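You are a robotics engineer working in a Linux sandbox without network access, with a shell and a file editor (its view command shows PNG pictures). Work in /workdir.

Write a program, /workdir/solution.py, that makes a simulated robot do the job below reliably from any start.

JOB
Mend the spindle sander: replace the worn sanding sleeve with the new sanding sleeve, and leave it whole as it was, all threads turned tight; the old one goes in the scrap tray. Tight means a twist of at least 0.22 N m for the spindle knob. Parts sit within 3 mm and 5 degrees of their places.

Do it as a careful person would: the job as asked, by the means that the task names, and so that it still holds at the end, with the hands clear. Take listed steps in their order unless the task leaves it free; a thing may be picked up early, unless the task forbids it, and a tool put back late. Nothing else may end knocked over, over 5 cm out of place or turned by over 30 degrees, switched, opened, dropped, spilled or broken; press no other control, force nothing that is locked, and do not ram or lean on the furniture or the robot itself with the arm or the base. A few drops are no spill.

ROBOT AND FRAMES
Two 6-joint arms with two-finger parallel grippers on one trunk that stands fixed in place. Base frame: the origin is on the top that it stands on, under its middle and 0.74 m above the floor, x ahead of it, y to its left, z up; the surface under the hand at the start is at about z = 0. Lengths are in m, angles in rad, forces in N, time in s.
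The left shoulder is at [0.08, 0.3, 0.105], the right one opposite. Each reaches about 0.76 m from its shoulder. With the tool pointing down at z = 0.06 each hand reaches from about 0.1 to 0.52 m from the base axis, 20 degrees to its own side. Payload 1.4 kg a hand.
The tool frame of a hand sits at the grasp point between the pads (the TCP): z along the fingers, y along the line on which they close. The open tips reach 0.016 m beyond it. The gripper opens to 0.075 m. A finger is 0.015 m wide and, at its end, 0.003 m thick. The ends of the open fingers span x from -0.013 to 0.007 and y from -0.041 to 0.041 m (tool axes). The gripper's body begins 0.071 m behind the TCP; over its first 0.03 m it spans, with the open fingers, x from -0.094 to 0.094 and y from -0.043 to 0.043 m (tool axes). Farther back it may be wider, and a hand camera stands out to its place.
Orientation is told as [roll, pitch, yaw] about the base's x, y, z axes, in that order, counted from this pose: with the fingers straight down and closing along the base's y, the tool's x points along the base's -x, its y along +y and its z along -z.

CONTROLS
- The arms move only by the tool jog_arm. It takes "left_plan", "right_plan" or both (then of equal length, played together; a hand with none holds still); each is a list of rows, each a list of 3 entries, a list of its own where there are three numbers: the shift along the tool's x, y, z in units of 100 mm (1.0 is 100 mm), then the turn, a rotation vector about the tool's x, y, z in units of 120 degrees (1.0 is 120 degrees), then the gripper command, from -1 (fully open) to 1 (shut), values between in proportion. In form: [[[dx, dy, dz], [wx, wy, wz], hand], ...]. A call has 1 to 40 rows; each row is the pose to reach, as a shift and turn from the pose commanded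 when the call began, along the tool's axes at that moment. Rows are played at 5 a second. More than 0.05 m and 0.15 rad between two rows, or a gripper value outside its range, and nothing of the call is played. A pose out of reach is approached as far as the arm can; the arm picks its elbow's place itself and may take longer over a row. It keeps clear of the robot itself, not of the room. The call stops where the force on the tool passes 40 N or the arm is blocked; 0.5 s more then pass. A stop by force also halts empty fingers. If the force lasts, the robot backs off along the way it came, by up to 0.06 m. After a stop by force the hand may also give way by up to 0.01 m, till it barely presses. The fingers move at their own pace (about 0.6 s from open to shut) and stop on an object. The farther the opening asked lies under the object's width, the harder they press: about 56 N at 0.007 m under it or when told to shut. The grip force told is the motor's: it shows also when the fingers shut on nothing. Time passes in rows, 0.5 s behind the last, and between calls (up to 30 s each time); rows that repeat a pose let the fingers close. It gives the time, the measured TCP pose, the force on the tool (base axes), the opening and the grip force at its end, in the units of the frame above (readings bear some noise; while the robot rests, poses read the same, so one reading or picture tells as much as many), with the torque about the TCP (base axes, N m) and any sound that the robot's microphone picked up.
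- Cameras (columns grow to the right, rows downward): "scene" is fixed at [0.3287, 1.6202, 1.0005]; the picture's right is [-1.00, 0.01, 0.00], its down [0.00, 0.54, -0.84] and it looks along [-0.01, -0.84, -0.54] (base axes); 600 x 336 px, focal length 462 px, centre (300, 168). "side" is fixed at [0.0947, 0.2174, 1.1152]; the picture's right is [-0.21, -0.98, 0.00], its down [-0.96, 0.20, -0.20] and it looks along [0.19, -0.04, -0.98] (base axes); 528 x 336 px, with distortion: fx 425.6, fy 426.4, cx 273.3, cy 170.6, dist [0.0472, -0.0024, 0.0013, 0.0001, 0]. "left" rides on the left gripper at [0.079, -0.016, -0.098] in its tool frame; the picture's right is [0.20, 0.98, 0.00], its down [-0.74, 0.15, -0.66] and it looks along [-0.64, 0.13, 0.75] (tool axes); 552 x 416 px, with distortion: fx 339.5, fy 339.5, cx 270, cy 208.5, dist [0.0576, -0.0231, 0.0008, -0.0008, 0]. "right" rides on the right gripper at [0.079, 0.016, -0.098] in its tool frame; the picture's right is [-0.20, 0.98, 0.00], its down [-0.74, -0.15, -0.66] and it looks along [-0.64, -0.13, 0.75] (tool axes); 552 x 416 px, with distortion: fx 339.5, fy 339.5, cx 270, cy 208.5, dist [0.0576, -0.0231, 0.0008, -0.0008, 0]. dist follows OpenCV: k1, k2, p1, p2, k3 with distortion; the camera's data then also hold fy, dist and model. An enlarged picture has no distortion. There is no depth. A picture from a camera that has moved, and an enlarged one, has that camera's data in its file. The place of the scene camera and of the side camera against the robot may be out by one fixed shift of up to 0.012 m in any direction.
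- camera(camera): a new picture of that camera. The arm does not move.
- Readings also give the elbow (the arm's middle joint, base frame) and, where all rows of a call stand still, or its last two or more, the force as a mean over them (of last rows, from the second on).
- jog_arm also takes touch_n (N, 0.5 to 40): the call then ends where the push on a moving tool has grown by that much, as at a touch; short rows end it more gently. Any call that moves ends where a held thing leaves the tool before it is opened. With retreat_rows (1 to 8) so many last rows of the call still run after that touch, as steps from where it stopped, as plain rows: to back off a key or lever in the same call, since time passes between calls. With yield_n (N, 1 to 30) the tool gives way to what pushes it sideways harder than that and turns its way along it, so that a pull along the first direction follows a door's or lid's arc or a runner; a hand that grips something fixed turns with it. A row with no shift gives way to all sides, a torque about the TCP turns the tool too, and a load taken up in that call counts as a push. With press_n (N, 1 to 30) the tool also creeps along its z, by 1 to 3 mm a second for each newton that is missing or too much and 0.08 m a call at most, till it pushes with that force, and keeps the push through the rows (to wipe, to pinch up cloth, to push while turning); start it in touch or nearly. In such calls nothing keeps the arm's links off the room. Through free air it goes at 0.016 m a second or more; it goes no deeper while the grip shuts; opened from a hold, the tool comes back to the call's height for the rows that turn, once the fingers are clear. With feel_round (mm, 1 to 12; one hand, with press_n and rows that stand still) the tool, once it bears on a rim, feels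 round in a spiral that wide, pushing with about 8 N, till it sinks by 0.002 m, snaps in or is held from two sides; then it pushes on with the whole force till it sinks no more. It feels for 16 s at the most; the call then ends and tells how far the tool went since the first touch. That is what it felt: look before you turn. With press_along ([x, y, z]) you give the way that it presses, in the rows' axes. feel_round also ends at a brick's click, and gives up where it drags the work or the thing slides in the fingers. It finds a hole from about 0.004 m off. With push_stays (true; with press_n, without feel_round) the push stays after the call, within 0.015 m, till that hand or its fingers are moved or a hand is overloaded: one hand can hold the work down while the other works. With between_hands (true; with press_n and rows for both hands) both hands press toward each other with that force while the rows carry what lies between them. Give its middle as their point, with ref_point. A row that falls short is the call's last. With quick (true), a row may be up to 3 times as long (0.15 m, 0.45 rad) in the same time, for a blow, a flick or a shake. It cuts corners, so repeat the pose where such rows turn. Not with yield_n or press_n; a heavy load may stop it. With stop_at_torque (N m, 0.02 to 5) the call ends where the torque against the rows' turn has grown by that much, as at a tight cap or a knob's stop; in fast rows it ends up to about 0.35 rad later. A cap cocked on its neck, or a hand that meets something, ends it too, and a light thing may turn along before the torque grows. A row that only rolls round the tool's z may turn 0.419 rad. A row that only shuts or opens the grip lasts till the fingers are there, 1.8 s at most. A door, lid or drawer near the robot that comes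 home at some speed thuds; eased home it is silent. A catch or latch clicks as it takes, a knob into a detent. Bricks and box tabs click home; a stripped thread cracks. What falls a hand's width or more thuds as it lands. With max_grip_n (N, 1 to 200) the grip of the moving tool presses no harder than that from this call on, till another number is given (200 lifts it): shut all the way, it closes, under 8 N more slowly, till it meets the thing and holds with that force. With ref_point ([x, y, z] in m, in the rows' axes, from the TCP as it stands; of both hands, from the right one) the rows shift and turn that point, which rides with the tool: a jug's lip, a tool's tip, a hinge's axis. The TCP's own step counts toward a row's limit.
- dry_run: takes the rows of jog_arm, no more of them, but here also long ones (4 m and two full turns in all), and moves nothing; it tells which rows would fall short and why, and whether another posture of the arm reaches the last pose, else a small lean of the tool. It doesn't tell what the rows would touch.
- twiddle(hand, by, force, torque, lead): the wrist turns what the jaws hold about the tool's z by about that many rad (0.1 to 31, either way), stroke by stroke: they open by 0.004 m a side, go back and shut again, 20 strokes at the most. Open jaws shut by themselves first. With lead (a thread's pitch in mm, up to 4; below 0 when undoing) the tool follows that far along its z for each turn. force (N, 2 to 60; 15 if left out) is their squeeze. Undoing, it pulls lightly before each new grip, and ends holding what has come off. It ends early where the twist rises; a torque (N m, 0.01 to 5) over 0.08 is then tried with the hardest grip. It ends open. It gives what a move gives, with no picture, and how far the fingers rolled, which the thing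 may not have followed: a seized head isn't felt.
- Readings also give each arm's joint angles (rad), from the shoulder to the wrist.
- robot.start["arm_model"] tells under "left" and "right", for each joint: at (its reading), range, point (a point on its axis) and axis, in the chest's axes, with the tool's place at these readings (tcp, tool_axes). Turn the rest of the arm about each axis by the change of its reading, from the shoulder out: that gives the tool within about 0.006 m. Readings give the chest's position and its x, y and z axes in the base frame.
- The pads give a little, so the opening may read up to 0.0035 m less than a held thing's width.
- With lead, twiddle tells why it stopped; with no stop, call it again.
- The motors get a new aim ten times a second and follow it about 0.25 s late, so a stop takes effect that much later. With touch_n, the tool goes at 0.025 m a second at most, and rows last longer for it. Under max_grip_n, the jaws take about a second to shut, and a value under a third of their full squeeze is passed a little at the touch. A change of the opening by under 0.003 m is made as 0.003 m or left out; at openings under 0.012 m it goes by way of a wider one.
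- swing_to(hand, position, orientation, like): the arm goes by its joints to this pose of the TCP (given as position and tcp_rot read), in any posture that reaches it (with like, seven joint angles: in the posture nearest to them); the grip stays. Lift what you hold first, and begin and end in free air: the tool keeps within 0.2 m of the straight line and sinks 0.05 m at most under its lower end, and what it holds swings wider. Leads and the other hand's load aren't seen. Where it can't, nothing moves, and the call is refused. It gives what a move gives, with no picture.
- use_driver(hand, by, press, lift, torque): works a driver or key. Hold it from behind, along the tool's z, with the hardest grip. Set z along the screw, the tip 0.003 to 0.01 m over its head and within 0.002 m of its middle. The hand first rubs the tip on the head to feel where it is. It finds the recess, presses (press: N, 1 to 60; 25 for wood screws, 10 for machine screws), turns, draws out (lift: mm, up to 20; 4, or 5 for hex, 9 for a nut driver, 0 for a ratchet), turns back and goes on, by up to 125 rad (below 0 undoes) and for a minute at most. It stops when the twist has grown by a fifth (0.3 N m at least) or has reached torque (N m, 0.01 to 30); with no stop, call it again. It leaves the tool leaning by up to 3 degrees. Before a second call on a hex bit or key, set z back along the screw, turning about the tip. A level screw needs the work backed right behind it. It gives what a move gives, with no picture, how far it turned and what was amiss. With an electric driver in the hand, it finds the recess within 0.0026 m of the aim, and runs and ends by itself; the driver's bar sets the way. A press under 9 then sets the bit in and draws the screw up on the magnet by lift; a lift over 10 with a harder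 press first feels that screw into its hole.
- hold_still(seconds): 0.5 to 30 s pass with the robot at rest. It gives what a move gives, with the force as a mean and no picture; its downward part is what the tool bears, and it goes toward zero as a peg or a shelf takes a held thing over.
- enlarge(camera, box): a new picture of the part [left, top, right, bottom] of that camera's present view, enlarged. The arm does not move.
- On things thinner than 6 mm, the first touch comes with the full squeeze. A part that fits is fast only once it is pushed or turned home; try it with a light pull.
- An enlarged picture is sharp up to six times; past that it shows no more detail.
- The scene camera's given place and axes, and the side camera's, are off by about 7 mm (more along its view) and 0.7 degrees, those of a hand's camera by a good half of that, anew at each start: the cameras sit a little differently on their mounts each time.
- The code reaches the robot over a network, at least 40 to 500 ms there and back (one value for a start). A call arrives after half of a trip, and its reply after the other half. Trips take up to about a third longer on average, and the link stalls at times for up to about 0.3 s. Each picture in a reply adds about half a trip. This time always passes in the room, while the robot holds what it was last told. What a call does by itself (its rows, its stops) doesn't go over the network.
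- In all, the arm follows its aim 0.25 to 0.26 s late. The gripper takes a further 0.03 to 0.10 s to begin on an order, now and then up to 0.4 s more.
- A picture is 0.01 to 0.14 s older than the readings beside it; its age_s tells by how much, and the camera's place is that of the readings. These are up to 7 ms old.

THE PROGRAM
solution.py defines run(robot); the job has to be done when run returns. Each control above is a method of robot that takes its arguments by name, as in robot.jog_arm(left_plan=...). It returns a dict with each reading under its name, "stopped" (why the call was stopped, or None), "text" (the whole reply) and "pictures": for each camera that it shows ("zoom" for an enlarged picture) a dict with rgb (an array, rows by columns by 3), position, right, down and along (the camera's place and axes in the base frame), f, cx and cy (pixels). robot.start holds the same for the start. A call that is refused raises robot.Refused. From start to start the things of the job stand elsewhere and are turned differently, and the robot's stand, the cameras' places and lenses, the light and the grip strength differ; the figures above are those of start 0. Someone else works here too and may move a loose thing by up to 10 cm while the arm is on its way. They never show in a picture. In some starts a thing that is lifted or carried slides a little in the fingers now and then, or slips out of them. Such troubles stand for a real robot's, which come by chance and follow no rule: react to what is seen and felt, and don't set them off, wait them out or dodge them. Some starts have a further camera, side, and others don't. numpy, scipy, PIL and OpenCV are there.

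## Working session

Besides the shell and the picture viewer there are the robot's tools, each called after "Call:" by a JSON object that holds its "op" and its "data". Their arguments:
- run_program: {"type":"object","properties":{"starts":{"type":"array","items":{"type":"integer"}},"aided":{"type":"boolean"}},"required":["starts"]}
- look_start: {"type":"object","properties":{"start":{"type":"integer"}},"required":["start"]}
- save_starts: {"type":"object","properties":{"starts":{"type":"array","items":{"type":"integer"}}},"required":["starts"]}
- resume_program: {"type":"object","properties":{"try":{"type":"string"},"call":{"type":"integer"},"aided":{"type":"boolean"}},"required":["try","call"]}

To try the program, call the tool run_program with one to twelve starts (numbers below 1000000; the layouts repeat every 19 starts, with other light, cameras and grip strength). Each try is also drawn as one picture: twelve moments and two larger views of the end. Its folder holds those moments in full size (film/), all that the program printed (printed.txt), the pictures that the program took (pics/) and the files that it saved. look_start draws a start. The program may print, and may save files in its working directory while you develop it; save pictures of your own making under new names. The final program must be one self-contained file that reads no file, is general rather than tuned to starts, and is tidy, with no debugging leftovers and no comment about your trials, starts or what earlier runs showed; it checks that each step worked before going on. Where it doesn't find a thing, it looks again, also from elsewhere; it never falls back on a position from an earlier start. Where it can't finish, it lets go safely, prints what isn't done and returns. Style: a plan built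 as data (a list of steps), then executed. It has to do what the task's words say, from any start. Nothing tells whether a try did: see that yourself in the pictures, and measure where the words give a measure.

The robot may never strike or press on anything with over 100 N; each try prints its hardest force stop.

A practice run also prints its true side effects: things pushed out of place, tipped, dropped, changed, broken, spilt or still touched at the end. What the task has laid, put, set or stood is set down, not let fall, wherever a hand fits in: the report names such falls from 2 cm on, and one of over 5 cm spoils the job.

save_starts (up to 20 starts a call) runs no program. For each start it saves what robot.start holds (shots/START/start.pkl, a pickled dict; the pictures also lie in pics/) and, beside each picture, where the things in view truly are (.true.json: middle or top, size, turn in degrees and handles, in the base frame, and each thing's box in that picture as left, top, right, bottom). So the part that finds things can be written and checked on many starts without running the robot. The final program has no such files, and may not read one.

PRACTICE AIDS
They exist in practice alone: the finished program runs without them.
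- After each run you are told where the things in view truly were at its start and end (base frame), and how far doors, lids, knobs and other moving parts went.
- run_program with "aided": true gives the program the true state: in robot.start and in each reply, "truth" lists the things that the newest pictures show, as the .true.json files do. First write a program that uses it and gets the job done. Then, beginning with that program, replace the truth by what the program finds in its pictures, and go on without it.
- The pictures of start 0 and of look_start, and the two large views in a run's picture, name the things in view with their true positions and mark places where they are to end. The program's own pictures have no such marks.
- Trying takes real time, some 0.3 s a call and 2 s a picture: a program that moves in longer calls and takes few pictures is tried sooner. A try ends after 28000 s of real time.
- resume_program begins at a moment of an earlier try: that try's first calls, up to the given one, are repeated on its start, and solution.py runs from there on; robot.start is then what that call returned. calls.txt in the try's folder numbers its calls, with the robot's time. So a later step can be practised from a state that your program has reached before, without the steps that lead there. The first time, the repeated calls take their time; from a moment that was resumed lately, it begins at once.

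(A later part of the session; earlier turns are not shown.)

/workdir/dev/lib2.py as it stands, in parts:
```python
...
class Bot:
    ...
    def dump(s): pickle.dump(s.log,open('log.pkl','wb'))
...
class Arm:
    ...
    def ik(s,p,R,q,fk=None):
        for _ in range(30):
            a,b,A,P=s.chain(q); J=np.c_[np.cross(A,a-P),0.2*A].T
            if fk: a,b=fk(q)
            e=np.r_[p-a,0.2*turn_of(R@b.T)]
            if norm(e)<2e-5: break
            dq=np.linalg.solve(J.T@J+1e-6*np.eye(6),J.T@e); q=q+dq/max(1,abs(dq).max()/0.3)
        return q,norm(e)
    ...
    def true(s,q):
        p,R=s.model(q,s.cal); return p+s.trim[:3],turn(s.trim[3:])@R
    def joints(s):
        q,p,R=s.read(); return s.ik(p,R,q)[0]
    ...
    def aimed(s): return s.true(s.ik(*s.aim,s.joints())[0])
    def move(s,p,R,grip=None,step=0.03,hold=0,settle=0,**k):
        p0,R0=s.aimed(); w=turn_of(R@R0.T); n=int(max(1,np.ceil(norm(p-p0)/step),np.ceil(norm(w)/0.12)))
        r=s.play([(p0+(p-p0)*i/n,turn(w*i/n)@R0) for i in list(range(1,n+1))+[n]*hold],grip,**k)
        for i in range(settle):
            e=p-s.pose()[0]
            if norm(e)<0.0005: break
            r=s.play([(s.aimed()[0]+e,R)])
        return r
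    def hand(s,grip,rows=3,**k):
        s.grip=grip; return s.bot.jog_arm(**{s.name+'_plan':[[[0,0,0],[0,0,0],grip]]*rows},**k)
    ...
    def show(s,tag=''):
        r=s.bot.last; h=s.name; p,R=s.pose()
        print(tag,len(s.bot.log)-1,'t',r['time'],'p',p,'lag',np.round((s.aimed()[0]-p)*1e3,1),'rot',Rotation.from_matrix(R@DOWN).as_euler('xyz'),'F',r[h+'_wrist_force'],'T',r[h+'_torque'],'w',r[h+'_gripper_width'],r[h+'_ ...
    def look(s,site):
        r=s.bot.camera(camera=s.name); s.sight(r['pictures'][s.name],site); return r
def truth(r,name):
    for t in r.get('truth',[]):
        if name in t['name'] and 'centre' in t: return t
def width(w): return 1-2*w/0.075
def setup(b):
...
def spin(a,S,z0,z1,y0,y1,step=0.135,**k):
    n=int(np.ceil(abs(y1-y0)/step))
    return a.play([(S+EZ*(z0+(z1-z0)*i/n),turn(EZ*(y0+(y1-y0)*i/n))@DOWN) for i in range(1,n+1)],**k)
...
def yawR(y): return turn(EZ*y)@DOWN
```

Call:
{"op": "resume_program", "data": {"try": "010_start8", "call": 11, "aided": true}}

```text
start 8: the program ran to its end; ended at 122 s after 85 calls; force stops 0; side effects: none; picture: runs/015_start8/film.png
truly, at the start (base frame, m): new sanding sleeve middle [0.231, -0.229, 0.025], turned 23.0 degrees; spindle washer middle [0.27, -0.035, 0.061], turned -90.0 degrees; spindle knob middle [0.27, -0.035, 0.077], turned -90.0 degrees; worn sanding sleeve middle [0.27, -0.035, 0.033], turned -90.0 degrees; scrap tray top [0.368, 0.218, 0.004], turned -84.0 degrees; wide sanding sleeve middle [0.36, -0.375, 0.025], turned -90.0 degrees; scrap tray middle [0.368, 0.218, 0.02], turned -84.0 degrees; maple shelf bracket middle [0.698, 0.383, 0.01], turned -82.0 degrees; cherry shelf bracket middle [0.694, -0.465, 0.01], turned -104.0 degrees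; spindle sander leaflet middle [0.675, 0.019, 0.133], turned -86.0 degrees
truly, at the end (base frame, m): new sanding sleeve middle [0.231, -0.229, 0.025], turned 23.0 degrees; spindle washer middle [0.27, -0.035, 0.061], turned -90.0 degrees; spindle knob middle [0.27, -0.035, 0.077], turned -90.0 degrees; worn sanding sleeve middle [0.27, -0.035, 0.033], turned -90.0 degrees; scrap tray top [0.368, 0.218, 0.004], turned -84.0 degrees; scrap tray middle [0.368, 0.218, 0.02], turned -84.0 degrees; maple shelf bracket middle [0.698, 0.383, 0.01], turned -82.0 degrees; wide sanding sleeve middle [0.36, -0.375, 0.025], turned -90.0 degrees; spindle sander leaflet middle [0.675, 0.019, 0.133], turned -86.0 degrees
 0.2 -3. ]
step t 78.7 pos [  3.5   0.1 116.8] aim [  2.5  -0.  115. ] qlag [ 0.1 -1.1  9.6 -4.7  0.2 -1.9]
step t 79.6 pos [  3.   -0.2 116.3] aim [  2.  -0. 115.] qlag [ 0.9 -2.9  9.8 -5.1  0.3 -1.1]
step t 80.4 pos [  2.7  -0.3 116.2] aim [  1.5  -0.  115. ] qlag [ 1.2 -4.8 12.  -6.3  0.3 -0.7]
step t 81.3 pos [  1.9  -0.3 115.4] aim [  1.  -0. 115.] qlag [ 1.6 -5.3  9.1 -5.   0.5 -2.4]
step t 82.1 pos [  1.   -0.5 114.3] aim [  0.5  -0.  115. ] qlag [ 2.  -7.2  7.  -4.9  0.8 -1.9]
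step t 83.0 pos [ -0.1   0.2 113.9] aim [ -0.   0. 115.] qlag [ 0.1 -6.6  4.1 -4.6  0.9 -1.8]
step t 83.9 pos [  0.1   0.2 113.8] aim [ -0.5   0.  115. ] qlag [ 0.  -7.4  5.3 -3.   0.8 -1.9]
step t 84.7 pos [ -0.2  -0.1 113.9] aim [ -1.   0. 115.] qlag [ 0.9 -9.5  8.6 -5.2  0.8 -1. ]
step t 86.6 pos [ -0.3   0.3 114.1] aim [ -0.    0.  115.5] qlag [-0.5 -4.6  0.2 -1.7  0.8 -0.4]
step t 87.4 pos [ -0.3   0.3 114.1] aim [ -0.   0. 116.] qlag [-0.5 -4.5 -2.   0.4  0.8 -0.4]
step t 88.3 pos [ -0.3   0.  114.5] aim [ -0.    0.  116.5] qlag [ 0.3 -4.3 -2.7  0.9  0.7  0.3]
step t 89.1 pos [ -0.3   0.  114.5] aim [ -0.   0. 117.] qlag [ 0.3 -4.1 -4.9  2.9  0.7  0.4]
step t 90.0 pos [  0.4  -0.1 116. ] aim [ -0.    0.  117.5] qlag [ 0.8 -4.6  0.   1.4  0.6 -1.1]
step t 90.8 pos [  0.2   1.6 116.8] aim [ -0.   0. 118.] qlag [-4.  -3.7 -0.   0.6  0.7 -2. ]
step t 91.7 pos [  0.7   0.2 117. ] aim [ -0.    0.  117.5] qlag [-0.4 -3.9  3.4 -0.7  0.4 -0.3]
step t 92.6 pos [  0.9   0.4 116.9] aim [ -0.   0. 117.] qlag [-0.9 -5.   6.7 -2.8  0.5 -0.8]
step t 93.4 pos [  0.9   0.2 117. ] aim [ -0.    0.  116.5] qlag [-0.3 -5.5  9.8 -5.4  0.4 -0.3]
step t 94.3 pos [  0.9   0.2 116.9] aim [ -0.   0. 116.] qlag [-0.3 -5.6 11.6 -7.1  0.4 -0.3]
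step t 95.1 pos [  1.1   0.  116.2] aim [ -0.    0.  115.5] qlag [ 0.3 -4.1  9.  -4.   0.4 -1.7]
step t 96.0 pos [  0.2   0.5 114.8] aim [ -0.  -0. 115.] qlag [-1.  -4.1  4.5 -3.5  0.6 -0.9]
step t 96.8 pos [  0.2   0.4 114.7] aim [ -0.    0.  114.5] qlag [-0.8 -6.   8.8 -7.9  0.7 -0.7]
step t 97.7 pos [  0.1   0.1 114.2] aim [ -0.   0. 114.] qlag [ 0.4 -5.5  8.2 -7.7  0.8 -1.5]
dither t 104.3 pos [ -0.5   0.6 114.5] aim [ -0.  -0. 115.] qlag [-1.1 -0.7 -1.7 -0.7  0.7 -3. ]
dither t 110.0 pos [  0.1  -0.  114.2] aim [ -0.   0. 115.] qlag [ 0.5 -3.4  1.1 -0.8  0.6 -1.4]
dither t 115.8 pos [ -0.    0.1 115. ] aim [  0.   0. 115.] qlag [-0.2 -1.   1.3 -1.3  0.4 -0.1]
dither t 121.6 pos [  0.2   0.4 114.8] aim [ -0.   0. 115.] qlag [-0.5 -3.7  4.  -3.3  0.7 -2.5]
```

```bash
cd /workdir; cat runs/015_start8/printed.txt
```

```text
mount 97 [ 0.0786  0.0171 -0.1036]
resumed 11 t 13.6 p [ 0.2705 -0.0352  0.1279] lag [ 0.8  0.1 -1.8] rot [ 0.0187 -0.0084  0.8984] F [-5.4, -5.1, -3.4] T [0.04, -0.09, 0.0] w 0.0749 0.1 None []
arrive t 15.9 pos [ -0.1   1.2 115.3] aim [ -0.  -0. 115.] qlag [-2.8  0.1  1.  -1.2  0.5 -2.8]
 hold rows t 17.1 pos [ -0.1   1.3 115.4] aim [ -0.  -0. 115.] qlag [-3.2  0.   1.5 -1.6  0.5 -3.1]
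 hold rows t 18.4 pos [  0.    1.2 115.4] aim [ -0.  -0. 115.] qlag [-3.  -0.3  1.9 -1.8  0.5 -2.9]
 hold_still t 22.0 pos [  0.    1.2 115.5] aim [ -0.  -0. 115.] qlag [-3.  -0.3  2.4 -2.2  0.5 -2.9]
arrive t 23.8 pos [ -0.1  -0.5 115.5] aim [ -0.   0. 115.] qlag [ 1.4  1.4  0.1 -0.6  0.2  1.4]
 hold rows t 25.0 pos [ -0.1  -0.4 115.6] aim [ -0.  -0. 115.] qlag [ 1.1  0.   2.3 -2.4  0.2  2.2]
 hold rows t 26.3 pos [ -0.1  -0.4 115.6] aim [ -0.  -0. 115.] qlag [ 1.1  0.   2.3 -2.4  0.2  2.2]
 hold_still t 29.9 pos [ -0.1  -0.4 115.6] aim [ -0.  -0. 115.] qlag [ 1.1  0.   2.3 -2.4  0.2  2.2]
arrive t 31.6 pos [  1.1  -0.  113.1] aim [ -0.   0. 115.] qlag [-0.7 -7.4  2.5  1.6 -1.5  0.4]
 hold rows t 32.9 pos [  0.9  -0.2 112.9] aim [ -0.   0. 115.] qlag [-0.3 -8.7  3.7 -0.2 -1.4  0.7]
 hold rows t 34.2 pos [  0.8  -0.1 112.9] aim [ -0.   0. 115.] qlag [-0.3 -8.1  2.8  0.1 -1.4  0.7]
 hold_still t 37.8 pos [  0.8  -0.1 112.9] aim [ -0.   0. 115.] qlag [-0.3 -8.1  2.8  0.1 -1.4  0.7]
arrive t 39.5 pos [  0.8  -0.4 115. ] aim [ -0.   0. 115.] qlag [ 0.5 -8.8 12.2 -8.6 -1.3 -0.4]
 hold rows t 40.8 pos [  0.6  -0.3 115.1] aim [ -0.   0. 115.] qlag [  0.6  -9.9  13.8 -11.   -0.2   0.7]
 hold rows t 42.0 pos [  0.6  -0.3 115.1] aim [ -0.   0. 115.] qlag [  0.6  -9.9  13.8 -11.   -0.2   0.7]
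 hold_still t 45.7 pos [  0.7  -0.2 115.1] aim [ -0.   0. 115.] qlag [-0.  -7.3 10.5 -7.5 -1.4  0. ]
slow arrive t 49.2 pos [ -0.4   0.2 114.7] aim [ -0.  -0. 115.] qlag [-0.3 -4.3  4.1 -5.9 -0.1 -2.2]
slow arrive t 52.7 pos [  0.2  -0.4 114.2] aim [ -0.   0. 115.] qlag [ 1.2 -3.6  1.4 -0.9  0.5  1.3]
slow arrive t 56.2 pos [  0.4  -0.6 113.7] aim [ -0.   0. 115.] qlag [ 1.7 -7.7  5.2 -3.5  0.6  1.8]
slow arrive t 59.9 pos [  1.2  -0.1 114.3] aim [ -0.  -0. 115.] qlag [  0.7 -10.5  11.9  -6.5   0.7  -0.2]
step t 60.8 pos [  1.1  -0.1 114.3] aim [ -0.    0.5 115. ] qlag [ 2.  -9.9 11.  -6.2  0.7  1.1]
step t 61.6 pos [  1.1   0.1 114.3] aim [ -0.   1. 115.] qlag [ 2.7 -9.7 10.7 -6.1  0.7  1.8]
step t 62.5 pos [  0.9   1.4 114.3] aim [ -0.    1.5 115. ] qlag [ 0.9 -9.2 10.  -5.9  0.9 -0. ]
step t 63.3 pos [  0.9   1.3 114.3] aim [ -0.   2. 115.] qlag [ 2.3 -8.9  9.5 -5.7  0.8  1.4]
step t 64.2 pos [  1.3   2.5 114.3] aim [ -0.    2.5 115. ] qlag [ 0.5 -8.9  9.5 -3.8  0.9 -0.4]
step t 65.0 pos [  0.6   3.4 114. ] aim [ -0.   3. 115.] qlag [-1.3 -7.7  6.5 -4.1 -0.8 -2.3]
step t 65.9 pos [  0.6   2.9 114. ] aim [ -0.    2.5 115. ] qlag [-1.4 -7.8  6.6 -4.2 -0.9 -2.3]
step t 66.7 pos [  0.8   2.  113.8] aim [ -0.   2. 115.] qlag [-0.3 -8.6  7.  -3.8 -0.9 -2.2]
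step t 67.6 pos [  0.8   2.  113.8] aim [ -0.    1.5 115. ] qlag [-1.5 -8.6  7.  -3.8 -0.9 -3.5]
step t 68.5 pos [  0.6   1.6 113.9] aim [ -0.   1. 115.] qlag [-1.8 -7.8  6.3 -3.8 -1.  -3.7]
step t 69.3 pos [  0.6   1.6 113.9] aim [ -0.    0.5 115. ] qlag [-3.1 -7.8  6.3 -3.8 -0.9 -5. ]
step t 70.2 pos [  0.4   1.1 113.5] aim [ -0.   0. 115.] qlag [-3.1 -7.6  4.1 -2.8 -0.9 -5. ]
step t 71.0 pos [ -0.3   1.2 113.3] aim [ -0.   -0.5 115. ] qlag [-4.6 -3.5 -2.5  0.7 -1.  -6.5]
step t 71.9 pos [ -0.5  -0.3 114. ] aim [ -0.  -1. 115.] qlag [-1.4 -2.8 -0.6 -1.7  0.8 -3.3]
step t 73.6 pos [ -0.4   0.  113.9] aim [  0.5   0.  115. ] qlag [ 0.5 -0.8 -4.  -0.3  0.8 -1.4]
step t 74.4 pos [ -0.3   0.  114.1] aim [  1.   0. 115.] qlag [ 0.5  0.7 -5.4 -0.4  0.8 -1.4]
step t 75.3 pos [  1.5  -0.  115.4] aim [  1.5   0.  115. ] qlag [ 0.4  1.7 -0.5  0.6  0.3 -1.6]
step t 76.1 pos [  1.4   0.1 115.5] aim [  2.  -0. 115.] qlag [-0.   4.4 -4.1  1.5  0.3 -2. ]
step t 77.0 pos [  2.4   0.2 116.2] aim [  2.5  -0.  115. ] qlag [-0.2  4.1 -0.4  0.2  0.2 -2.2]
step t 77.9 pos [  3.5   0.5 116.8] aim [  3.  -0. 115.] qlag [-1.   0.9  6.6 -3.7  0.2 -3. ]
step t 78.7 pos [  3.5   0.1 116.8] aim [  2.5  -0.  115. ] qlag [ 0.1 -1.1  9.6 -4.7  0.2 -1.9]
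step t 79.6 pos [  3.   -0.2 116.3] aim [  2.  -0. 115.] qlag [ 0.9 -2.9  9.8 -5.1  0.3 -1.1]
step t 80.4 pos [  2.7  -0.3 116.2] aim [  1.5  -0.  115. ] qlag [ 1.2 -4.8 12.  -6.3  0.3 -0.7]
step t 81.3 pos [  1.9  -0.3 115.4] aim [  1.  -0. 115.] qlag [ 1.6 -5.3  9.1 -5.   0.5 -2.4]
step t 82.1 pos [  1.   -0.5 114.3] aim [  0.5  -0.  115. ] qlag [ 2.  -7.2  7.  -4.9  0.8 -1.9]
step t 83.0 pos [ -0.1   0.2 113.9] aim [ -0.   0. 115.] qlag [ 0.1 -6.6  4.1 -4.6  0.9 -1.8]
step t 83.9 pos [  0.1   0.2 113.8] aim [ -0.5   0.  115. ] qlag [ 0.  -7.4  5.3 -3.   0.8 -1.9]
step t 84.7 pos [ -0.2  -0.1 113.9] aim [ -1.   0. 115.] qlag [ 0.9 -9.5  8.6 -5.2  0.8 -1. ]
step t 86.6 pos [ -0.3   0.3 114.1] aim [ -0.    0.  115.5] qlag [-0.5 -4.6  0.2 -1.7  0.8 -0.4]
step t 87.4 pos [ -0.3   0.3 114.1] aim [ -0.   0. 116.] qlag [-0.5 -4.5 -2.   0.4  0.8 -0.4]
step t 88.3 pos [ -0.3   0.  114.5] aim [ -0.    0.  116.5] qlag [ 0.3 -4.3 -2.7  0.9  0.7  0.3]
step t 89.1 pos [ -0.3   0.  114.5] aim [ -0.   0. 117.] qlag [ 0.3 -4.1 -4.9  2.9  0.7  0.4]
step t 90.0 pos [  0.4  -0.1 116. ] aim [ -0.    0.  117.5] qlag [ 0.8 -4.6  0.   1.4  0.6 -1.1]
step t 90.8 pos [  0.2   1.6 116.8] aim [ -0.   0. 118.] qlag [-4.  -3.7 -0.   0.6  0.7 -2. ]
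step t 91.7 pos [  0.7   0.2 117. ] aim [ -0.    0.  117.5] qlag [-0.4 -3.9  3.4 -0.7  0.4 -0.3]
step t 92.6 pos [  0.9   0.4 116.9] aim [ -0.   0. 117.] qlag [-0.9 -5.   6.7 -2.8  0.5 -0.8]
step t 93.4 pos [  0.9   0.2 117. ] aim [ -0.    0.  116.5] qlag [-0.3 -5.5  9.8 -5.4  0.4 -0.3]
step t 94.3 pos [  0.9   0.2 116.9] aim [ -0.   0. 116.] qlag [-0.3 -5.6 11.6 -7.1  0.4 -0.3]
step t 95.1 pos [  1.1   0.  116.2] aim [ -0.    0.  115.5] qlag [ 0.3 -4.1  9.  -4.   0.4 -1.7]
step t 96.0 pos [  0.2   0.5 114.8] aim [ -0.  -0. 115.] qlag [-1.  -4.1  4.5 -3.5  0.6 -0.9]
step t 96.8 pos [  0.2   0.4 114.7] aim [ -0.    0.  114.5] qlag [-0.8 -6.   8.8 -7.9  0.7 -0.7]
step t 97.7 pos [  0.1   0.1 114.2] aim [ -0.   0. 114.] qlag [ 0.4 -5.5  8.2 -7.7  0.8 -1.5]
dither t 104.3 pos [ -0.5   0.6 114.5] aim [ -0.  -0. 115.] qlag [-1.1 -0.7 -1.7 -0.7  0.7 -3. ]
dither t 110.0 pos [  0.1  -0.  114.2] aim [ -0.   0. 115.] qlag [ 0.5 -3.4  1.1 -0.8  0.6 -1.4]
dither t 115.8 pos [ -0.    0.1 115. ] aim [  0.   0. 115.] qlag [-0.2 -1.   1.3 -1.3  0.4 -0.1]
dither t 121.6 pos [  0.2   0.4 114.8] aim [ -0.   0. 115.] qlag [-0.5 -3.7  4.  -3.3  0.7 -2.5]
```

```bash
cd /workdir/dev; tail -2 ../runs/014_start8/calls.txt; cat > e11.py <<'EOF'
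def run(robot):
    b=Bot(robot,'014_start8',406)
    try:
        a,S,site,az,u=setup(b); a.show('resumed')
        y0=3*np.pi/4; z=0.092; R=yawR(y0)
        def lag():
            q=a.joints(); qc=a.ik(*a.aim,q)[0]; return np.round((qc-q)*1e3,1)
        def kn():
            t=truth(b.camera(camera=a.name),'knob'); print('     ',t['centre'],t['yaw'],t['tilt'],t['foot_top_z'])
        for k in range(14):
            if k:
                a.move(S+z*EZ,R,settle=1,grip=width(0.055))
                a.hand(1,3,max_grip_n=30); a.show('grip')
            if k<10:
                spin(a,S,z-0.002,z-0.0026,y0,y0-np.pi); a.show('turn'); print(lag())
            else:
                for j in range(12):
                    spin(a,S,z,z,y0-j*np.pi/12,y0-(j+1)*np.pi/12); r=b.hold_still(seconds=0.5); a.show('turn'); print(lag())
                    if abs(r[a.name+'_torque'][2])>0.15: kn()
                    if abs(r[a.name+'_torque'][2])>0.42: 
                        a.hand(width(0.06),2); kn(); return
            z-=0.000625; kn()
            if k<2:
                p,Q=a.aimed(); a.move(p+0.01*EZ,Q); a.show('pull'); kn(); a.move(p+0.002*EZ,Q)
            a.hand(width(0.06),2)
            spin(a,S,z,z,y0-np.pi,y0,step=0.35,quick=True); a.look(site)
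    finally: b.dump()
EOF
cat lib2.py e11.py > ../solution.py
```

```text
405 521.3 s jog_arm
406 521.4 s camera
```

Call:
{"op": "resume_program", "data": {"try": "014_start8", "call": 406, "aided": true}}

```text
start 8: the program ran to its end; ended at 753 s after 166 calls; force stops 0; side effects: none; picture: runs/016_start8/film.png
truly, at the start (base frame, m): new sanding sleeve middle [0.231, -0.229, 0.025], turned 23.0 degrees; spindle washer middle [0.27, -0.035, 0.061], turned -90.0 degrees; spindle knob middle [0.27, -0.035, 0.077], turned -90.0 degrees; worn sanding sleeve middle [0.27, -0.035, 0.033], turned -90.0 degrees; scrap tray top [0.368, 0.218, 0.004], turned -84.0 degrees; wide sanding sleeve middle [0.36, -0.375, 0.025], turned -90.0 degrees; scrap tray middle [0.368, 0.218, 0.02], turned -84.0 degrees; maple shelf bracket middle [0.698, 0.383, 0.01], turned -82.0 degrees; cherry shelf bracket middle [0.694, -0.465, 0.01], turned -104.0 degrees; spindle sander leaflet middle [0.675, 0.019, 0.133], turned -86.0 degrees
truly, at the end (base frame, m): sanding drum middle [0.269, -0.035, 0.033], turned -90.0 degrees; new sanding sleeve middle [0.231, -0.229, 0.025], turned 23.0 degrees; spindle washer middle [0.271, -0.035, 0.06], turned -93.0 degrees; spindle knob middle [0.27, -0.035, 0.076], turned -82.0 degrees; worn sanding sleeve middle [0.27, -0.034, 0.033], turned -92.0 degrees; scrap tray top [0.368, 0.218, 0.004], turned -84.0 degrees; scrap tray middle [0.368, 0.218, 0.02], turned -84.0 degrees; maple shelf bracket middle [0.698, 0.383, 0.01], turned -82.0 degrees; wide sanding sleeve middle [0.36, -0.375, 0.025], turned -90.0 degrees; spindle sander leaflet middle [0.675, 0.019, 0.133], turned -86.0 degrees
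31 26.5 None []
[  2.7 -11.8  14.1 -12.9  13.8  15.5]
turn 541 t 722.3 p [ 0.2697 -0.0345  0.0848] lag [ 0.3 -0.5  0.3] rot [0.0062 0.015  0.0166] F [-0.1, 1.4, 0.3] T [-0.05, 0.01, 0.06] w 0.031 26.5 None []
[ 3.6 -9.1  8.8 -6.3 14.9 20.3]
turn 543 t 724.5 p [ 0.27   -0.0342  0.0848] lag [-0.  -0.8  0.3] rot [ 0.0039  0.018  -0.2383] F [0.5, 1.2, -0.4] T [0.06, -0.01, 0.1] w 0.031 26.9 None []
[  4.8 -12.   12.   -6.4  17.3  28.4]
turn 545 t 726.7 p [ 0.2699 -0.0339  0.0848] lag [ 0.1 -1.1  0.3] rot [ 0.0016  0.0168 -0.4986] F [0.8, 1.4, 0.2] T [0.09, 0.02, 0.12] w 0.031 26.1 None []
[  4.4 -10.5   9.6  -2.9  16.5  29.5]
turn 547 t 728.9 p [ 0.2704 -0.0341  0.0844] lag [-0.4 -0.9  0.7] rot [-0.0002  0.0132 -0.7551] F [0.4, 0.7, 0.1] T [0.13, -0.17, 0.13] w 0.031 26.2 None []
[  5.1 -10.    7.8   1.   13.2  35.4]
      [0.27, -0.035, 0.077] 2.0 0 [0.063, 0.091]
  sight 162 off [ 0.3847 -0.2401  0.1878] [ 0.0006  0.1008 -0.1575]
grip 554 t 737.0 p [ 0.2696 -0.0352  0.0848] lag [-2.   1.2 -1.1] rot [ 0.0012 -0.0058  2.3593] F [-0.2, -0.6, 0.3] T [0.09, -0.07, 0.03] w 0.031 27.0 None []
turn 556 t 739.3 p [ 0.2705 -0.0356  0.0848] lag [-0.5  0.6 -0.3] rot [ 0.0032 -0.0064  2.1171] F [0.4, -0.3, -0.2] T [0.01, -0.04, 0.12] w 0.031 27.4 None []
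[ 4.1  4.5 -3.9 -0.8  7.2 26.8]
turn 558 t 741.5 p [ 0.2703 -0.0353  0.0847] lag [-0.3  0.3 -0.2] rot [ 0.0042 -0.0049  1.8619] F [-1.4, -1.2, 0.5] T [-0.02, 0.05, 0.14] w 0.031 26.8 None []
[ 1.9  4.2 -4.1 -0.2  6.4 31.2]
turn 560 t 743.7 p [ 0.27   -0.0353  0.0847] lag [ 0.   0.3 -0.2] rot [ 0.0057 -0.0072  1.6051] F [-3.4, -0.9, -0.1] T [-0.17, 0.06, 0.16] w 0.031 27.3 None []
[ 1.1  7.2 -8.2  3.4  8.9 35.4]
      [0.27, -0.035, 0.077] -41.0 0 [0.063, 0.091]
turn 563 t 746.1 p [ 0.27   -0.035   0.0847] lag [-0.  -0.  -0.2] rot [ 0.0071 -0.001   1.3521] F [-1.9, -1.8, -0.1] T [-0.08, 0.08, 0.23] w 0.031 27.5 None []
[-1.5  1.  -0.5 -2.5  6.9 41.6]
      [0.27, -0.035, 0.077] -55.0 0 [0.063, 0.091]
turn 566 t 748.6 p [ 0.2702 -0.0349  0.0845] lag [-0.2 -0.1  0. ] rot [ 0.0081 -0.0021  1.1084] F [-1.7, -1.9, 0.1] T [-0.09, 0.03, 0.37] w 0.031 27.1 None []
[-3.1  1.7 -2.1  0.8  8.3 58.1]
      [0.27, -0.035, 0.076] -69.0 0 [0.062, 0.09]
turn 569 t 751.1 p [ 0.2705 -0.0344  0.0841] lag [-0.5 -0.6  0.4] rot [ 0.0104 -0.0018  0.8647] F [-1.0, 0.3, 0.4] T [0.04, 0.02, 0.56] w 0.0314 28.2 None []
[-4.6 -2.1  1.8  2.2 10.3 74.7]
      [0.27, -0.035, 0.076] -82.0 0 [0.062, 0.09]
      [0.27, -0.035, 0.076] -82.0 0 [0.062, 0.09]
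```

```bash
cd /workdir; grep -v sight runs/016_start8/printed.txt | cut -c1-220
```

```text
mount 97 [ 0.0786  0.0171 -0.1036]
resumed 406 t 521.3 p [ 0.2683 -0.0338  0.0916] lag [-0.8  0.5 -2.8] rot [ 0.0001 -0.0113  2.3653] F [-0.5, 0.4, 2.4] T [0.14, 0.03, 0.04] w 0.0314 22.1 None []
turn 407 t 530.9 p [ 0.2713 -0.0349  0.0898] lag [-1.3 -0.1 -0.4] rot [ 0.0015  0.0055 -0.7646] F [0.9, 1.1, 1.1] T [0.17, -0.18, 0.09] w 0.0314 21.4 None []
[ 4.9 -6.1  8.5 -1.3  5.6 25.7]
      [0.27, -0.035, 0.084] -178.0 0 [0.07, 0.098]
pull 409 t 531.9 p [ 0.2701 -0.0352  0.0901] lag [-0.1  0.2  9.3] rot [-0.0104  0.0066 -0.7677] F [-4.0, -2.3, -8.2] T [0.17, -0.05, 0.08] w 0.0314 21.9 None []
      [0.27, -0.035, 0.084] -178.0 0 [0.07, 0.098]
grip 417 t 540.8 p [ 0.2702 -0.0356  0.0924] lag [-1.   2.5 -2.2] rot [-0.0004 -0.0072  2.3595] F [1.8, 1.1, 0.2] T [-0.01, 0.03, 0.01] w 0.031 27.3 None []
turn 418 t 546.3 p [ 0.2708 -0.0345  0.091 ] lag [-0.8 -0.5 -2.2] rot [ 0.0024  0.0075 -0.766 ] F [2.8, 3.9, 2.4] T [-0.06, -0.2, 0.08] w 0.031 26.9 None []
[ 4.  -4.4 13.  -6.7  7.7 23.4]
      [0.27, -0.035, 0.083] 2.0 0 [0.069, 0.097]
pull 420 t 547.3 p [ 0.2702 -0.0356  0.0915] lag [-0.2  0.6  7.3] rot [-0.0075  0.0082 -0.7661] F [-2.7, -1.8, -9.0] T [0.34, -0.23, 0.1] w 0.031 27.1 None []
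      [0.27, -0.035, 0.083] 2.0 0 [0.069, 0.097]
grip 428 t 556.4 p [ 0.2699 -0.0355  0.0913] lag [-1.9  1.5 -1.8] rot [ 0.0022 -0.0052  2.3599] F [0.2, 0.3, 0.4] T [0.1, -0.17, 0.02] w 0.0314 27.4 None []
turn 429 t 561.9 p [ 0.2698 -0.0333  0.0895] lag [ 0.2 -1.7 -1.4] rot [ 0.0025  0.0143 -0.7661] F [-0.6, 0.8, 0.2] T [0.03, -0.28, 0.08] w 0.031 26.9 None []
[ 2.9 -5.1  9.4 -2.7 14.5 22.1]
      [0.27, -0.035, 0.082] -179.0 0 [0.068, 0.096]
grip 436 t 570.0 p [ 0.2695 -0.0348  0.0916] lag [-1.6  2.  -2.7] rot [ 0.0013 -0.0079  2.3595] F [-0.8, -1.5, -0.4] T [0.03, -0.03, -0.01] w 0.031 27.8 None []
turn 437 t 575.4 p [ 0.2708 -0.0343  0.0899] lag [-0.8 -0.7 -2.3] rot [ 0.0025  0.006  -0.7662] F [-4.1, -2.2, 0.5] T [0.01, -0.2, 0.09] w 0.031 27.7 None []
[ 2.9 -4.3 13.8 -7.4  6.1 22.1]
      [0.27, -0.035, 0.082] 2.0 0 [0.068, 0.096]
grip 444 t 584.1 p [ 0.2695 -0.0352  0.0903] lag [-0.4  1.9 -1.2] rot [ 0.0038 -0.0093  2.3599] F [-0.8, -0.8, 0.6] T [0.01, 0.04, 0.0] w 0.031 27.2 None []
turn 445 t 589.5 p [ 0.2715 -0.035   0.0884] lag [-1.5  0.  -1.5] rot [ 0.008   0.0057 -0.7657] F [2.0, 2.5, 2.2] T [-0.11, -0.01, 0.09] w 0.031 27.4 None []
[ 5.9  0.1  4.9  2.6  6.2 25.5]
      [0.27, -0.035, 0.081] -178.0 0 [0.067, 0.095]
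grip 452 t 597.7 p [ 0.2696 -0.0357  0.0887] lag [-1.8  2.4 -0.8] rot [ 0.     -0.0063  2.3633] F [0.5, -0.6, 0.9] T [0.01, 0.01, 0.05] w 0.0314 27.7 None []
turn 453 t 603.3 p [ 0.2709 -0.0346  0.0868] lag [-0.9 -0.4 -0.5] rot [-0.002   0.0071 -0.7693] F [-1.2, -0.1, 0.3] T [0.22, -0.23, 0.14] w 0.031 27.0 None []
[ 4.3 -8.5 11.8 -5.8  7.  20.5]
      [0.27, -0.035, 0.08] 2.0 0 [0.066, 0.094]
grip 460 t 611.9 p [ 0.2695 -0.0352  0.0879] lag [-2.1  1.3 -0.7] rot [-0.0035 -0.0059  2.361 ] F [0.3, 0.2, 0.9] T [0.0, 0.03, 0.03] w 0.0314 27.1 None []
turn 461 t 617.4 p [ 0.2712 -0.0348  0.0863] lag [-1.2 -0.2 -0.7] rot [ 0.0055  0.0048 -0.7626] F [0.7, 2.2, -0.4] T [0.2, -0.17, 0.07] w 0.031 26.2 None []
[ 4.4 -2.9  5.5  2.5  5.2 27.1]
      [0.27, -0.035, 0.08] -177.0 0 [0.066, 0.094]
grip 468 t 625.6 p [ 0.2703 -0.0356  0.0883] lag [-2.1  2.  -1.9] rot [-0.0002 -0.0108  2.3628] F [0.7, 1.2, 0.3] T [0.01, 0.06, 0.05] w 0.0314 26.8 None []
turn 469 t 631.0 p [ 0.2707 -0.0342  0.0869] lag [-0.7 -0.8 -1.8] rot [ 0.0022  0.0113 -0.7667] F [1.2, 1.2, -0.1] T [0.06, -0.13, 0.06] w 0.031 26.1 None []
[ 4.9 -5.  11.9 -5.3 11.4 23.6]
      [0.27, -0.035, 0.079] 2.0 0 [0.065, 0.093]
grip 476 t 639.8 p [ 0.2693 -0.0352  0.0871] lag [-2.1  1.5 -0.7] rot [ 0.0022 -0.005   2.363 ] F [-0.6, -2.5, 0.0] T [0.09, -0.07, 0.01] w 0.031 28.0 None []
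turn 477 t 645.3 p [ 0.2712 -0.0347  0.0858] lag [-1.2 -0.3 -1.4] rot [ 0.005   0.0077 -0.7643] F [2.8, 5.2, 1.5] T [-0.08, -0.19, 0.1] w 0.031 27.4 None []
[ 5.5 -3.   8.2 -0.7  8.  26.5]
      [0.27, -0.035, 0.079] -178.0 0 [0.065, 0.093]
grip 484 t 653.4 p [ 0.2699 -0.0356  0.087 ] lag [-1.9  1.1 -0.9] rot [ 0.0018 -0.007   2.3616] F [0.0, 1.0, 0.2] T [-0.08, 0.17, 0.01] w 0.0314 27.3 None []
turn 485 t 658.9 p [ 0.2714 -0.035   0.0854] lag [-1.4 -0.  -1.6] rot [ 0.0023  0.008  -0.7648] F [1.3, 0.7, 0.4] T [0.22, -0.26, 0.07] w 0.031 26.2 None []
[ 6.5 -5.  11.5 -4.7  8.1 27. ]
      [0.27, -0.035, 0.078] 2.0 0 [0.064, 0.092]
grip 492 t 667.5 p [ 0.2703 -0.036   0.0861] lag [-2.   2.2 -1.1] rot [ 0.0011 -0.0075  2.3599] F [-0.8, -2.4, -0.3] T [0.11, -0.04, 0.03] w 0.0314 27.4 None []
turn 494 t 669.7 p [ 0.2708 -0.0365  0.086 ] lag [-0.8  1.5 -0.3] rot [ 0.0011 -0.0082  2.1128] F [-1.5, -0.7, -0.6] T [-0.05, 0.02, 0.08] w 0.0314 27.1 None []
[ 6.9  8.7 -9.4  3.2  7.9 25.2]
turn 496 t 672.0 p [ 0.2705 -0.0364  0.0862] lag [-0.5  1.4 -0.5] rot [ 0.0077 -0.0007  1.8443] F [-1.9, -1.7, -0.8] T [-0.05, -0.06, 0.05] w 0.031 25.9 None []
[ 4.7 -0.1  2.1 -7.6  5.4 16.5]
turn 498 t 674.2 p [ 0.2703 -0.036   0.0862] lag [-0.3  1.  -0.5] rot [0.0055 0.0002 1.5844] F [-0.9, -1.6, -0.2] T [-0.02, -0.03, 0.03] w 0.031 26.3 None []
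[ 2.8  0.9  0.5 -4.8  4.3 16.4]
turn 500 t 676.4 p [ 0.2703 -0.0359  0.0858] lag [-0.3  0.9 -0.1] rot [ 0.0055 -0.0026  1.3207] F [-1.6, -1.0, -0.9] T [-0.02, 0.14, 0.05] w 0.031 25.6 None []
[ 3.4  3.4 -4.2  1.   6.1 15.1]
turn 502 t 678.6 p [ 0.2699 -0.0357  0.0858] lag [ 0.1  0.7 -0.1] rot [ 0.0072 -0.0027  1.063 ] F [-1.7, -0.3, -0.3] T [-0.07, -0.18, 0.07] w 0.031 26.4 None []
[ 2.5  4.2 -5.4  2.6  7.6 18.3]
turn 504 t 680.8 p [ 0.2698 -0.0353  0.0858] lag [ 0.2  0.3 -0. ] rot [0.0079 0.0051 0.8003] F [-0.3, 0.4, 0.6] T [-0.02, -0.04, 0.07] w 0.031 26.1 None []
[ 1.9 -3.4  4.  -5.3  8.2 16.9]
turn 506 t 683.0 p [ 0.2701 -0.0349  0.0854] lag [-0.1 -0.1  0.3] rot [0.006  0.012  0.5378] F [-0.1, 0.7, 0.8] T [0.05, 0.03, 0.09] w 0.031 25.6 None []
[  2.3 -11.1  12.7 -11.4   9.3  16.6]
turn 508 t 685.3 p [ 0.2703 -0.0348  0.0854] lag [-0.3 -0.2  0.3] rot [0.0036 0.0165 0.2792] F [-0.3, 2.0, -0.7] T [-0.04, 0.01, 0.07] w 0.031 25.7 None []
[  3.5 -15.1  17.5 -14.9  11.5  21. ]
turn 510 t 687.5 p [ 0.2703 -0.0347  0.0851] lag [-0.3 -0.3  0.6] rot [0.006  0.0131 0.0173] F [0.8, 1.4, 0.0] T [-0.1, 0.03, 0.03] w 0.031 26.3 None []
[ 4.4 -9.   7.9 -4.2 13.4 21.7]
turn 512 t 689.7 p [ 0.2706 -0.0344  0.085 ] lag [-0.6 -0.6  0.8] rot [ 0.0043  0.0121 -0.2438] F [0.7, 2.2, 0.1] T [-0.22, 0.04, 0.11] w 0.031 26.1 None []
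[ 4.5 -8.9  6.9 -0.8 12.5 22.5]
turn 514 t 691.9 p [ 0.2705 -0.0346  0.085 ] lag [-0.5 -0.4  0.8] rot [-0.001   0.0144 -0.498 ] F [-0.2, 0.4, 0.4] T [0.05, -0.07, 0.07] w 0.031 26.1 None []
[  5.4 -12.4  10.8  -4.   13.4  31.1]
turn 516 t 694.3 p [ 0.2707 -0.0345  0.0849] lag [-0.7 -0.5  0.9] rot [-0.002   0.0103 -0.7705] F [1.6, 0.6, -0.7] T [0.06, 0.02, 0.09] w 0.031 25.5 None []
[ 5.2 -8.6  5.8  0.2 10.2 20.2]
      [0.27, -0.035, 0.077] -178.0 0 [0.063, 0.091]
grip 523 t 702.5 p [ 0.2698 -0.0353  0.0861] lag [-1.6  2.  -0.9] rot [ 0.0029 -0.0047  2.361 ] F [1.0, -1.2, 1.0] T [0.12, -0.09, 0.03] w 0.0314 27.6 None []
turn 525 t 704.7 p [ 0.2706 -0.0361  0.0859] lag [-0.6  1.1 -0.8] rot [ 0.0008 -0.0078  2.106 ] F [-2.5, -1.5, -0.2] T [0.09, -0.25, 0.06] w 0.0314 26.8 None []
[ 5.8  7.1 -5.3  0.8  7.4 17.3]
turn 527 t 706.9 p [ 0.2701 -0.0364  0.086 ] lag [-0.1  1.5 -0.9] rot [ 0.0039 -0.0051  1.8457] F [-1.0, -1.6, 0.5] T [-0.14, 0.19, 0.01] w 0.031 26.8 None []
[ 4.4  6.7 -4.9 -1.6  6.4 17.5]
turn 529 t 709.1 p [ 0.2698 -0.0362  0.0856] lag [ 0.2  1.2 -0.4] rot [ 0.0058 -0.0058  1.5858] F [-1.1, -1.1, -0.4] T [-0.05, -0.11, 0.06] w 0.031 27.0 None []
[ 3.6  7.2 -7.6  1.6  8.1 18.6]
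turn 531 t 711.4 p [ 0.2694 -0.0359  0.0858] lag [ 0.6  0.9 -0.7] rot [ 0.0069 -0.001   1.3199] F [-2.4, -1.4, 0.0] T [-0.01, -0.1, 0.02] w 0.031 27.1 None []
[ 1.9  3.6 -2.4 -2.9  6.7 12.8]
turn 533 t 713.5 p [ 0.2692 -0.0354  0.0856] lag [ 0.8  0.4 -0.4] rot [0.0082 0.0018 1.0622] F [-2.4, -1.5, 0.1] T [-0.01, -0.11, 0.09] w 0.031 26.2 None []
[ 0.5  0.7  0.3 -4.2  7.8 15.6]
turn 535 t 715.7 p [ 0.2693 -0.0352  0.0853] lag [ 0.7  0.2 -0.1] rot [0.0069 0.0047 0.7996] F [-2.7, -0.8, -0.3] T [0.0, -0.13, 0.05] w 0.031 26.1 None []
[ 0.4 -2.1  2.7 -4.9  7.2 14.6]
turn 537 t 717.9 p [ 0.2692 -0.0349  0.0854] lag [ 0.8 -0.1 -0.3] rot [0.0055 0.0146 0.5391] F [0.2, 0.7, -0.9] T [-0.05, -0.03, 0.09] w 0.031 26.6 None []
[  0.7 -10.9  14.4 -15.8   9.6  16.3]
turn 539 t 720.1 p [ 0.2695 -0.0344  0.0851] lag [ 0.5 -0.6 -0. ] rot [0.0065 0.0161 0.2745] F [0.9, 2.5, 0.4] T [-0.17, 0.0, 0.09] w 0.031 26.5 None []
[  2.7 -11.8  14.1 -12.9  13.8  15.5]
turn 541 t 722.3 p [ 0.2697 -0.0345  0.0848] lag [ 0.3 -0.5  0.3] rot [0.0062 0.015  0.0166] F [-0.1, 1.4, 0.3] T [-0.05, 0.01, 0.06] w 0.031 26.5 None []
[ 3.6 -9.1  8.8 -6.3 14.9 20.3]
turn 543 t 724.5 p [ 0.27   -0.0342  0.0848] lag [-0.  -0.8  0.3] rot [ 0.0039  0.018  -0.2383] F [0.5, 1.2, -0.4] T [0.06, -0.01, 0.1] w 0.031 26.9 None []
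[  4.8 -12.   12.   -6.4  17.3  28.4]
turn 545 t 726.7 p [ 0.2699 -0.0339  0.0848] lag [ 0.1 -1.1  0.3] rot [ 0.0016  0.0168 -0.4986] F [0.8, 1.4, 0.2] T [0.09, 0.02, 0.12] w 0.031 26.1 None []
[  4.4 -10.5   9.6  -2.9  16.5  29.5]
turn 547 t 728.9 p [ 0.2704 -0.0341  0.0844] lag [-0.4 -0.9  0.7] rot [-0.0002  0.0132 -0.7551] F [0.4, 0.7, 0.1] T [0.13, -0.17, 0.13] w 0.031 26.2 None []
[  5.1 -10.    7.8   1.   13.2  35.4]
      [0.27, -0.035, 0.077] 2.0 0 [0.063, 0.091]
grip 554 t 737.0 p [ 0.2696 -0.0352  0.0848] lag [-2.   1.2 -1.1] rot [ 0.0012 -0.0058  2.3593] F [-0.2, -0.6, 0.3] T [0.09, -0.07, 0.03] w 0.031 27.0 None []
turn 556 t 739.3 p [ 0.2705 -0.0356  0.0848] lag [-0.5  0.6 -0.3] rot [ 0.0032 -0.0064  2.1171] F [0.4, -0.3, -0.2] T [0.01, -0.04, 0.12] w 0.031 27.4 None []
[ 4.1  4.5 -3.9 -0.8  7.2 26.8]
turn 558 t 741.5 p [ 0.2703 -0.0353  0.0847] lag [-0.3  0.3 -0.2] rot [ 0.0042 -0.0049  1.8619] F [-1.4, -1.2, 0.5] T [-0.02, 0.05, 0.14] w 0.031 26.8 None []
[ 1.9  4.2 -4.1 -0.2  6.4 31.2]
turn 560 t 743.7 p [ 0.27   -0.0353  0.0847] lag [ 0.   0.3 -0.2] rot [ 0.0057 -0.0072  1.6051] F [-3.4, -0.9, -0.1] T [-0.17, 0.06, 0.16] w 0.031 27.3 None []
[ 1.1  7.2 -8.2  3.4  8.9 35.4]
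      [0.27, -0.035, 0.077] -41.0 0 [0.063, 0.091]
turn 563 t 746.1 p [ 0.27   -0.035   0.0847] lag [-0.  -0.  -0.2] rot [ 0.0071 -0.001   1.3521] F [-1.9, -1.8, -0.1] T [-0.08, 0.08, 0.23] w 0.031 27.5 None []
[-1.5  1.  -0.5 -2.5  6.9 41.6]
      [0.27, -0.035, 0.077] -55.0 0 [0.063, 0.091]
turn 566 t 748.6 p [ 0.2702 -0.0349  0.0845] lag [-0.2 -0.1  0. ] rot [ 0.0081 -0.0021  1.1084] F [-1.7, -1.9, 0.1] T [-0.09, 0.03, 0.37] w 0.031 27.1 None []
[-3.1  1.7 -2.1  0.8  8.3 58.1]
      [0.27, -0.035, 0.076] -69.0 0 [0.062, 0.09]
turn 569 t 751.1 p [ 0.2705 -0.0344  0.0841] lag [-0.5 -0.6  0.4] rot [ 0.0104 -0.0018  0.8647] F [-1.0, 0.3, 0.4] T [0.04, 0.02, 0.56] w 0.0314 28.2 None []
[-4.6 -2.1  1.8  2.2 10.3 74.7]
      [0.27, -0.035, 0.076] -82.0 0 [0.062, 0.09]
      [0.27, -0.035, 0.076] -82.0 0 [0.062, 0.09]
```

```bash
cd /workdir/dev; python - <<'EOF'
import json,pickle,glob,numpy as np
np.set_printoptions(precision=3,suppress=True,linewidth=200)
s=pickle.load(open('../shots/0/start.pkl','rb'))
m=s['arm_model']['right']
for k in m: print(k,np.array(m[k]).tolist())
import os
print(os.listdir('../shots/0'),os.listdir('../shots/0/pics'))
for n in range(19):
    T={}
    for f in glob.glob(f'../shots/{n}/**/*.true.json',recursive=True):
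        d=json.load(open(f)); d=d if isinstance(d,list) else d.get('things',d)
        for t in d:
            if 'centre' in t: T[t['name']]=t
    g=lambda k:[np.array(v['centre'][:2]) for n,v in T.items() if k in n][0]
    S=g('knob');N=g('new');Tr=g('tray');Wd=g('wide') if any('wide' in k for k in T) else np.array([9,9]);
    Rr=np.array([.06,-.3]);Ll=np.array([.06,.3]); nm=np.linalg.norm
    lf=[v for k,v in T.items() if 'leaflet' in k][0]
    print(n,'S',S,'new',N,'r/l %.3f %.3f'%(nm(N-Rr),nm(N-Ll)),'wide d %.3f'%nm(N-Wd),'rel S',N-S,'tray',Tr,'r/l %.3f %.3f'%(nm(Tr-Rr),nm(Tr-Ll)),'leaf',lf['centre'][:2],lf['yaw'])
EOF
```

```text
at [0.00681, 0.45937, 0.0, 1.2802, 1.42995, 1.56556, 0.00244]
range [[-2.58309, 3.01942], [-1.53589, 2.05949], [0.0, 0.0], [0.03491, 3.05433], [-1.53589, 1.53589], [0.03491, 3.10669], [-2.05949, 2.05949]]
point [[0.06, -0.3, -0.0409], [0.08, -0.2998, 0.0], [0.08, -0.2998, 0.0], [0.197, -0.299, 0.2367], [0.4486, -0.2973, 0.2547], [0.4861, -0.2971, 0.1796], [0.4456, -0.2972, 0.1454]]
axis [[0.0, 0.0, 1.0], [-0.0068, 1.0, 0.0], [0.0, 0.0, 0.0], [-0.0068, 1.0, 0.0], [-0.0068, 1.0, 0.0], [-0.9996, -0.0068, 0.0279], [-0.028, 0.005, -0.9996]]
slides [False, False, False, False, False, False, False]
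tcp [0.3979, -0.2967, 0.0157]
tool_axes [[-0.9996, -0.0043, 0.0279], [-0.0041, 1.0, 0.0052], [-0.028, 0.005, -0.9996]]
['start.pkl', 'pics'] ['000_scene.png', '000_left.json', '000_left.png', '000_side.true.json', '000_scene.json', '000_scene.true.json', '000_right.true.json', '000_right.png', '000_left.true.json', '000_side.json', '000_right.json', '000_side.png']
0 S [0.27  0.165] new [ 0.196 -0.067] r/l 0.270 0.391 wide d 0.196 rel S [-0.074 -0.232] tray [0.371 0.467] r/l 0.828 0.353 leaf [0.668, 0.226] -99.0
1 S [ 0.27  -0.035] new [ 0.363 -0.229] r/l 0.311 0.610 wide d 0.146 rel S [ 0.093 -0.194] tray [0.354 0.269] r/l 0.640 0.296 leaf [0.669, -0.039] -84.0
2 S [ 0.27  -0.035] new [ 0.147 -0.217] r/l 0.120 0.524 wide d 0.265 rel S [-0.123 -0.182] tray [0.252 0.318] r/l 0.647 0.193 leaf [0.632, -0.112] -104.0
3 S [ 0.27  -0.035] new [ 0.465 -0.195] r/l 0.418 0.640 wide d 0.208 rel S [ 0.195 -0.16 ] tray [0.446 0.243] r/l 0.666 0.390 leaf [0.696, 0.041] -90.0
4 S [0.27  0.165] new [ 0.295 -0.033] r/l 0.356 0.408 wide d 0.156 rel S [ 0.025 -0.198] tray [0.195 0.511] r/l 0.822 0.250 leaf [0.617, 0.12] -69.0
5 S [ 0.27  -0.035] new [ 0.083 -0.132] r/l 0.170 0.433 wide d 0.368 rel S [-0.187 -0.097] tray [0.454 0.224] r/l 0.656 0.401 leaf [0.644, -0.033] -89.0
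6 S [ 0.27  -0.135] new [ 0.283 -0.355] r/l 0.230 0.692 wide d 0.143 rel S [ 0.013 -0.22 ] tray [0.214 0.207] r/l 0.530 0.180 leaf [0.687, -0.256] -89.0
7 S [0.27  0.165] new [ 0.25  -0.136] r/l 0.251 0.476 wide d 0.117 rel S [-0.02  -0.301] tray [0.39  0.397] r/l 0.771 0.344 leaf [0.664, 0.174] -97.0
8 S [ 0.27  -0.035] new [ 0.231 -0.229] r/l 0.185 0.556 wide d 0.195 rel S [-0.039 -0.194] tray [0.368 0.218] r/l 0.603 0.319 leaf [0.675, 0.019] -86.0
9 S [ 0.27  -0.035] new [ 0.251 -0.268] r/l 0.194 0.599 wide d 0.153 rel S [-0.019 -0.233] tray [0.3   0.275] r/l 0.623 0.241 leaf [0.663, 0.059] -99.0
10 S [ 0.27  -0.035] new [ 0.385 -0.227] r/l 0.333 0.619 wide d 0.150 rel S [ 0.115 -0.192] tray [0.457 0.194] r/l 0.634 0.411 leaf [0.691, -0.019] -93.0
11 S [0.27  0.165] new [ 0.178 -0.059] r/l 0.268 0.378 wide d 0.216 rel S [-0.092 -0.224] tray [0.421 0.449] r/l 0.831 0.391 leaf [0.638, 0.266] -91.0
12 S [ 0.286 -0.187] new [ 0.43  -0.135] r/l 0.405 0.571 wide d 0.279 rel S [0.144 0.052] tray [0.245 0.064] r/l 0.408 0.300 leaf [0.548, 0.155] -50.0
13 S [ 0.27  -0.035] new [ 0.437 -0.152] r/l 0.405 0.589 wide d 0.236 rel S [ 0.167 -0.117] tray [0.262 0.253] r/l 0.589 0.207 leaf [0.677, 0.072] -89.0
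14 S [ 0.27  -0.035] new [ 0.461 -0.058] r/l 0.468 0.538 wide d 0.333 rel S [ 0.191 -0.023] tray [0.398 0.252] r/l 0.647 0.341 leaf [0.661, -0.002] -78.0
15 S [ 0.27  -0.035] new [ 0.19  -0.228] r/l 0.149 0.544 wide d 0.225 rel S [-0.08  -0.193] tray [0.441 0.251] r/l 0.670 0.384 leaf [0.596, -0.134] -72.0
16 S [ 0.27  -0.035] new [ 0.429 -0.136] r/l 0.404 0.571 wide d 0.249 rel S [ 0.159 -0.101] tray [0.294 0.287] r/l 0.632 0.234 leaf [0.646, 0.012] -85.0
17 S [ 0.27  -0.035] new [ 0.134 -0.09 ] r/l 0.223 0.397 wide d 0.364 rel S [-0.136 -0.055] tray [0.413 0.236] r/l 0.642 0.359 leaf [0.647, -0.073] -92.0
18 S [ 0.27  -0.035] new [ 0.13 -0.16] r/l 0.157 0.465 wide d 0.315 rel S [-0.14  -0.125] tray [0.307 0.244] r/l 0.597 0.253 leaf [0.607, -0.083] -79.0
```

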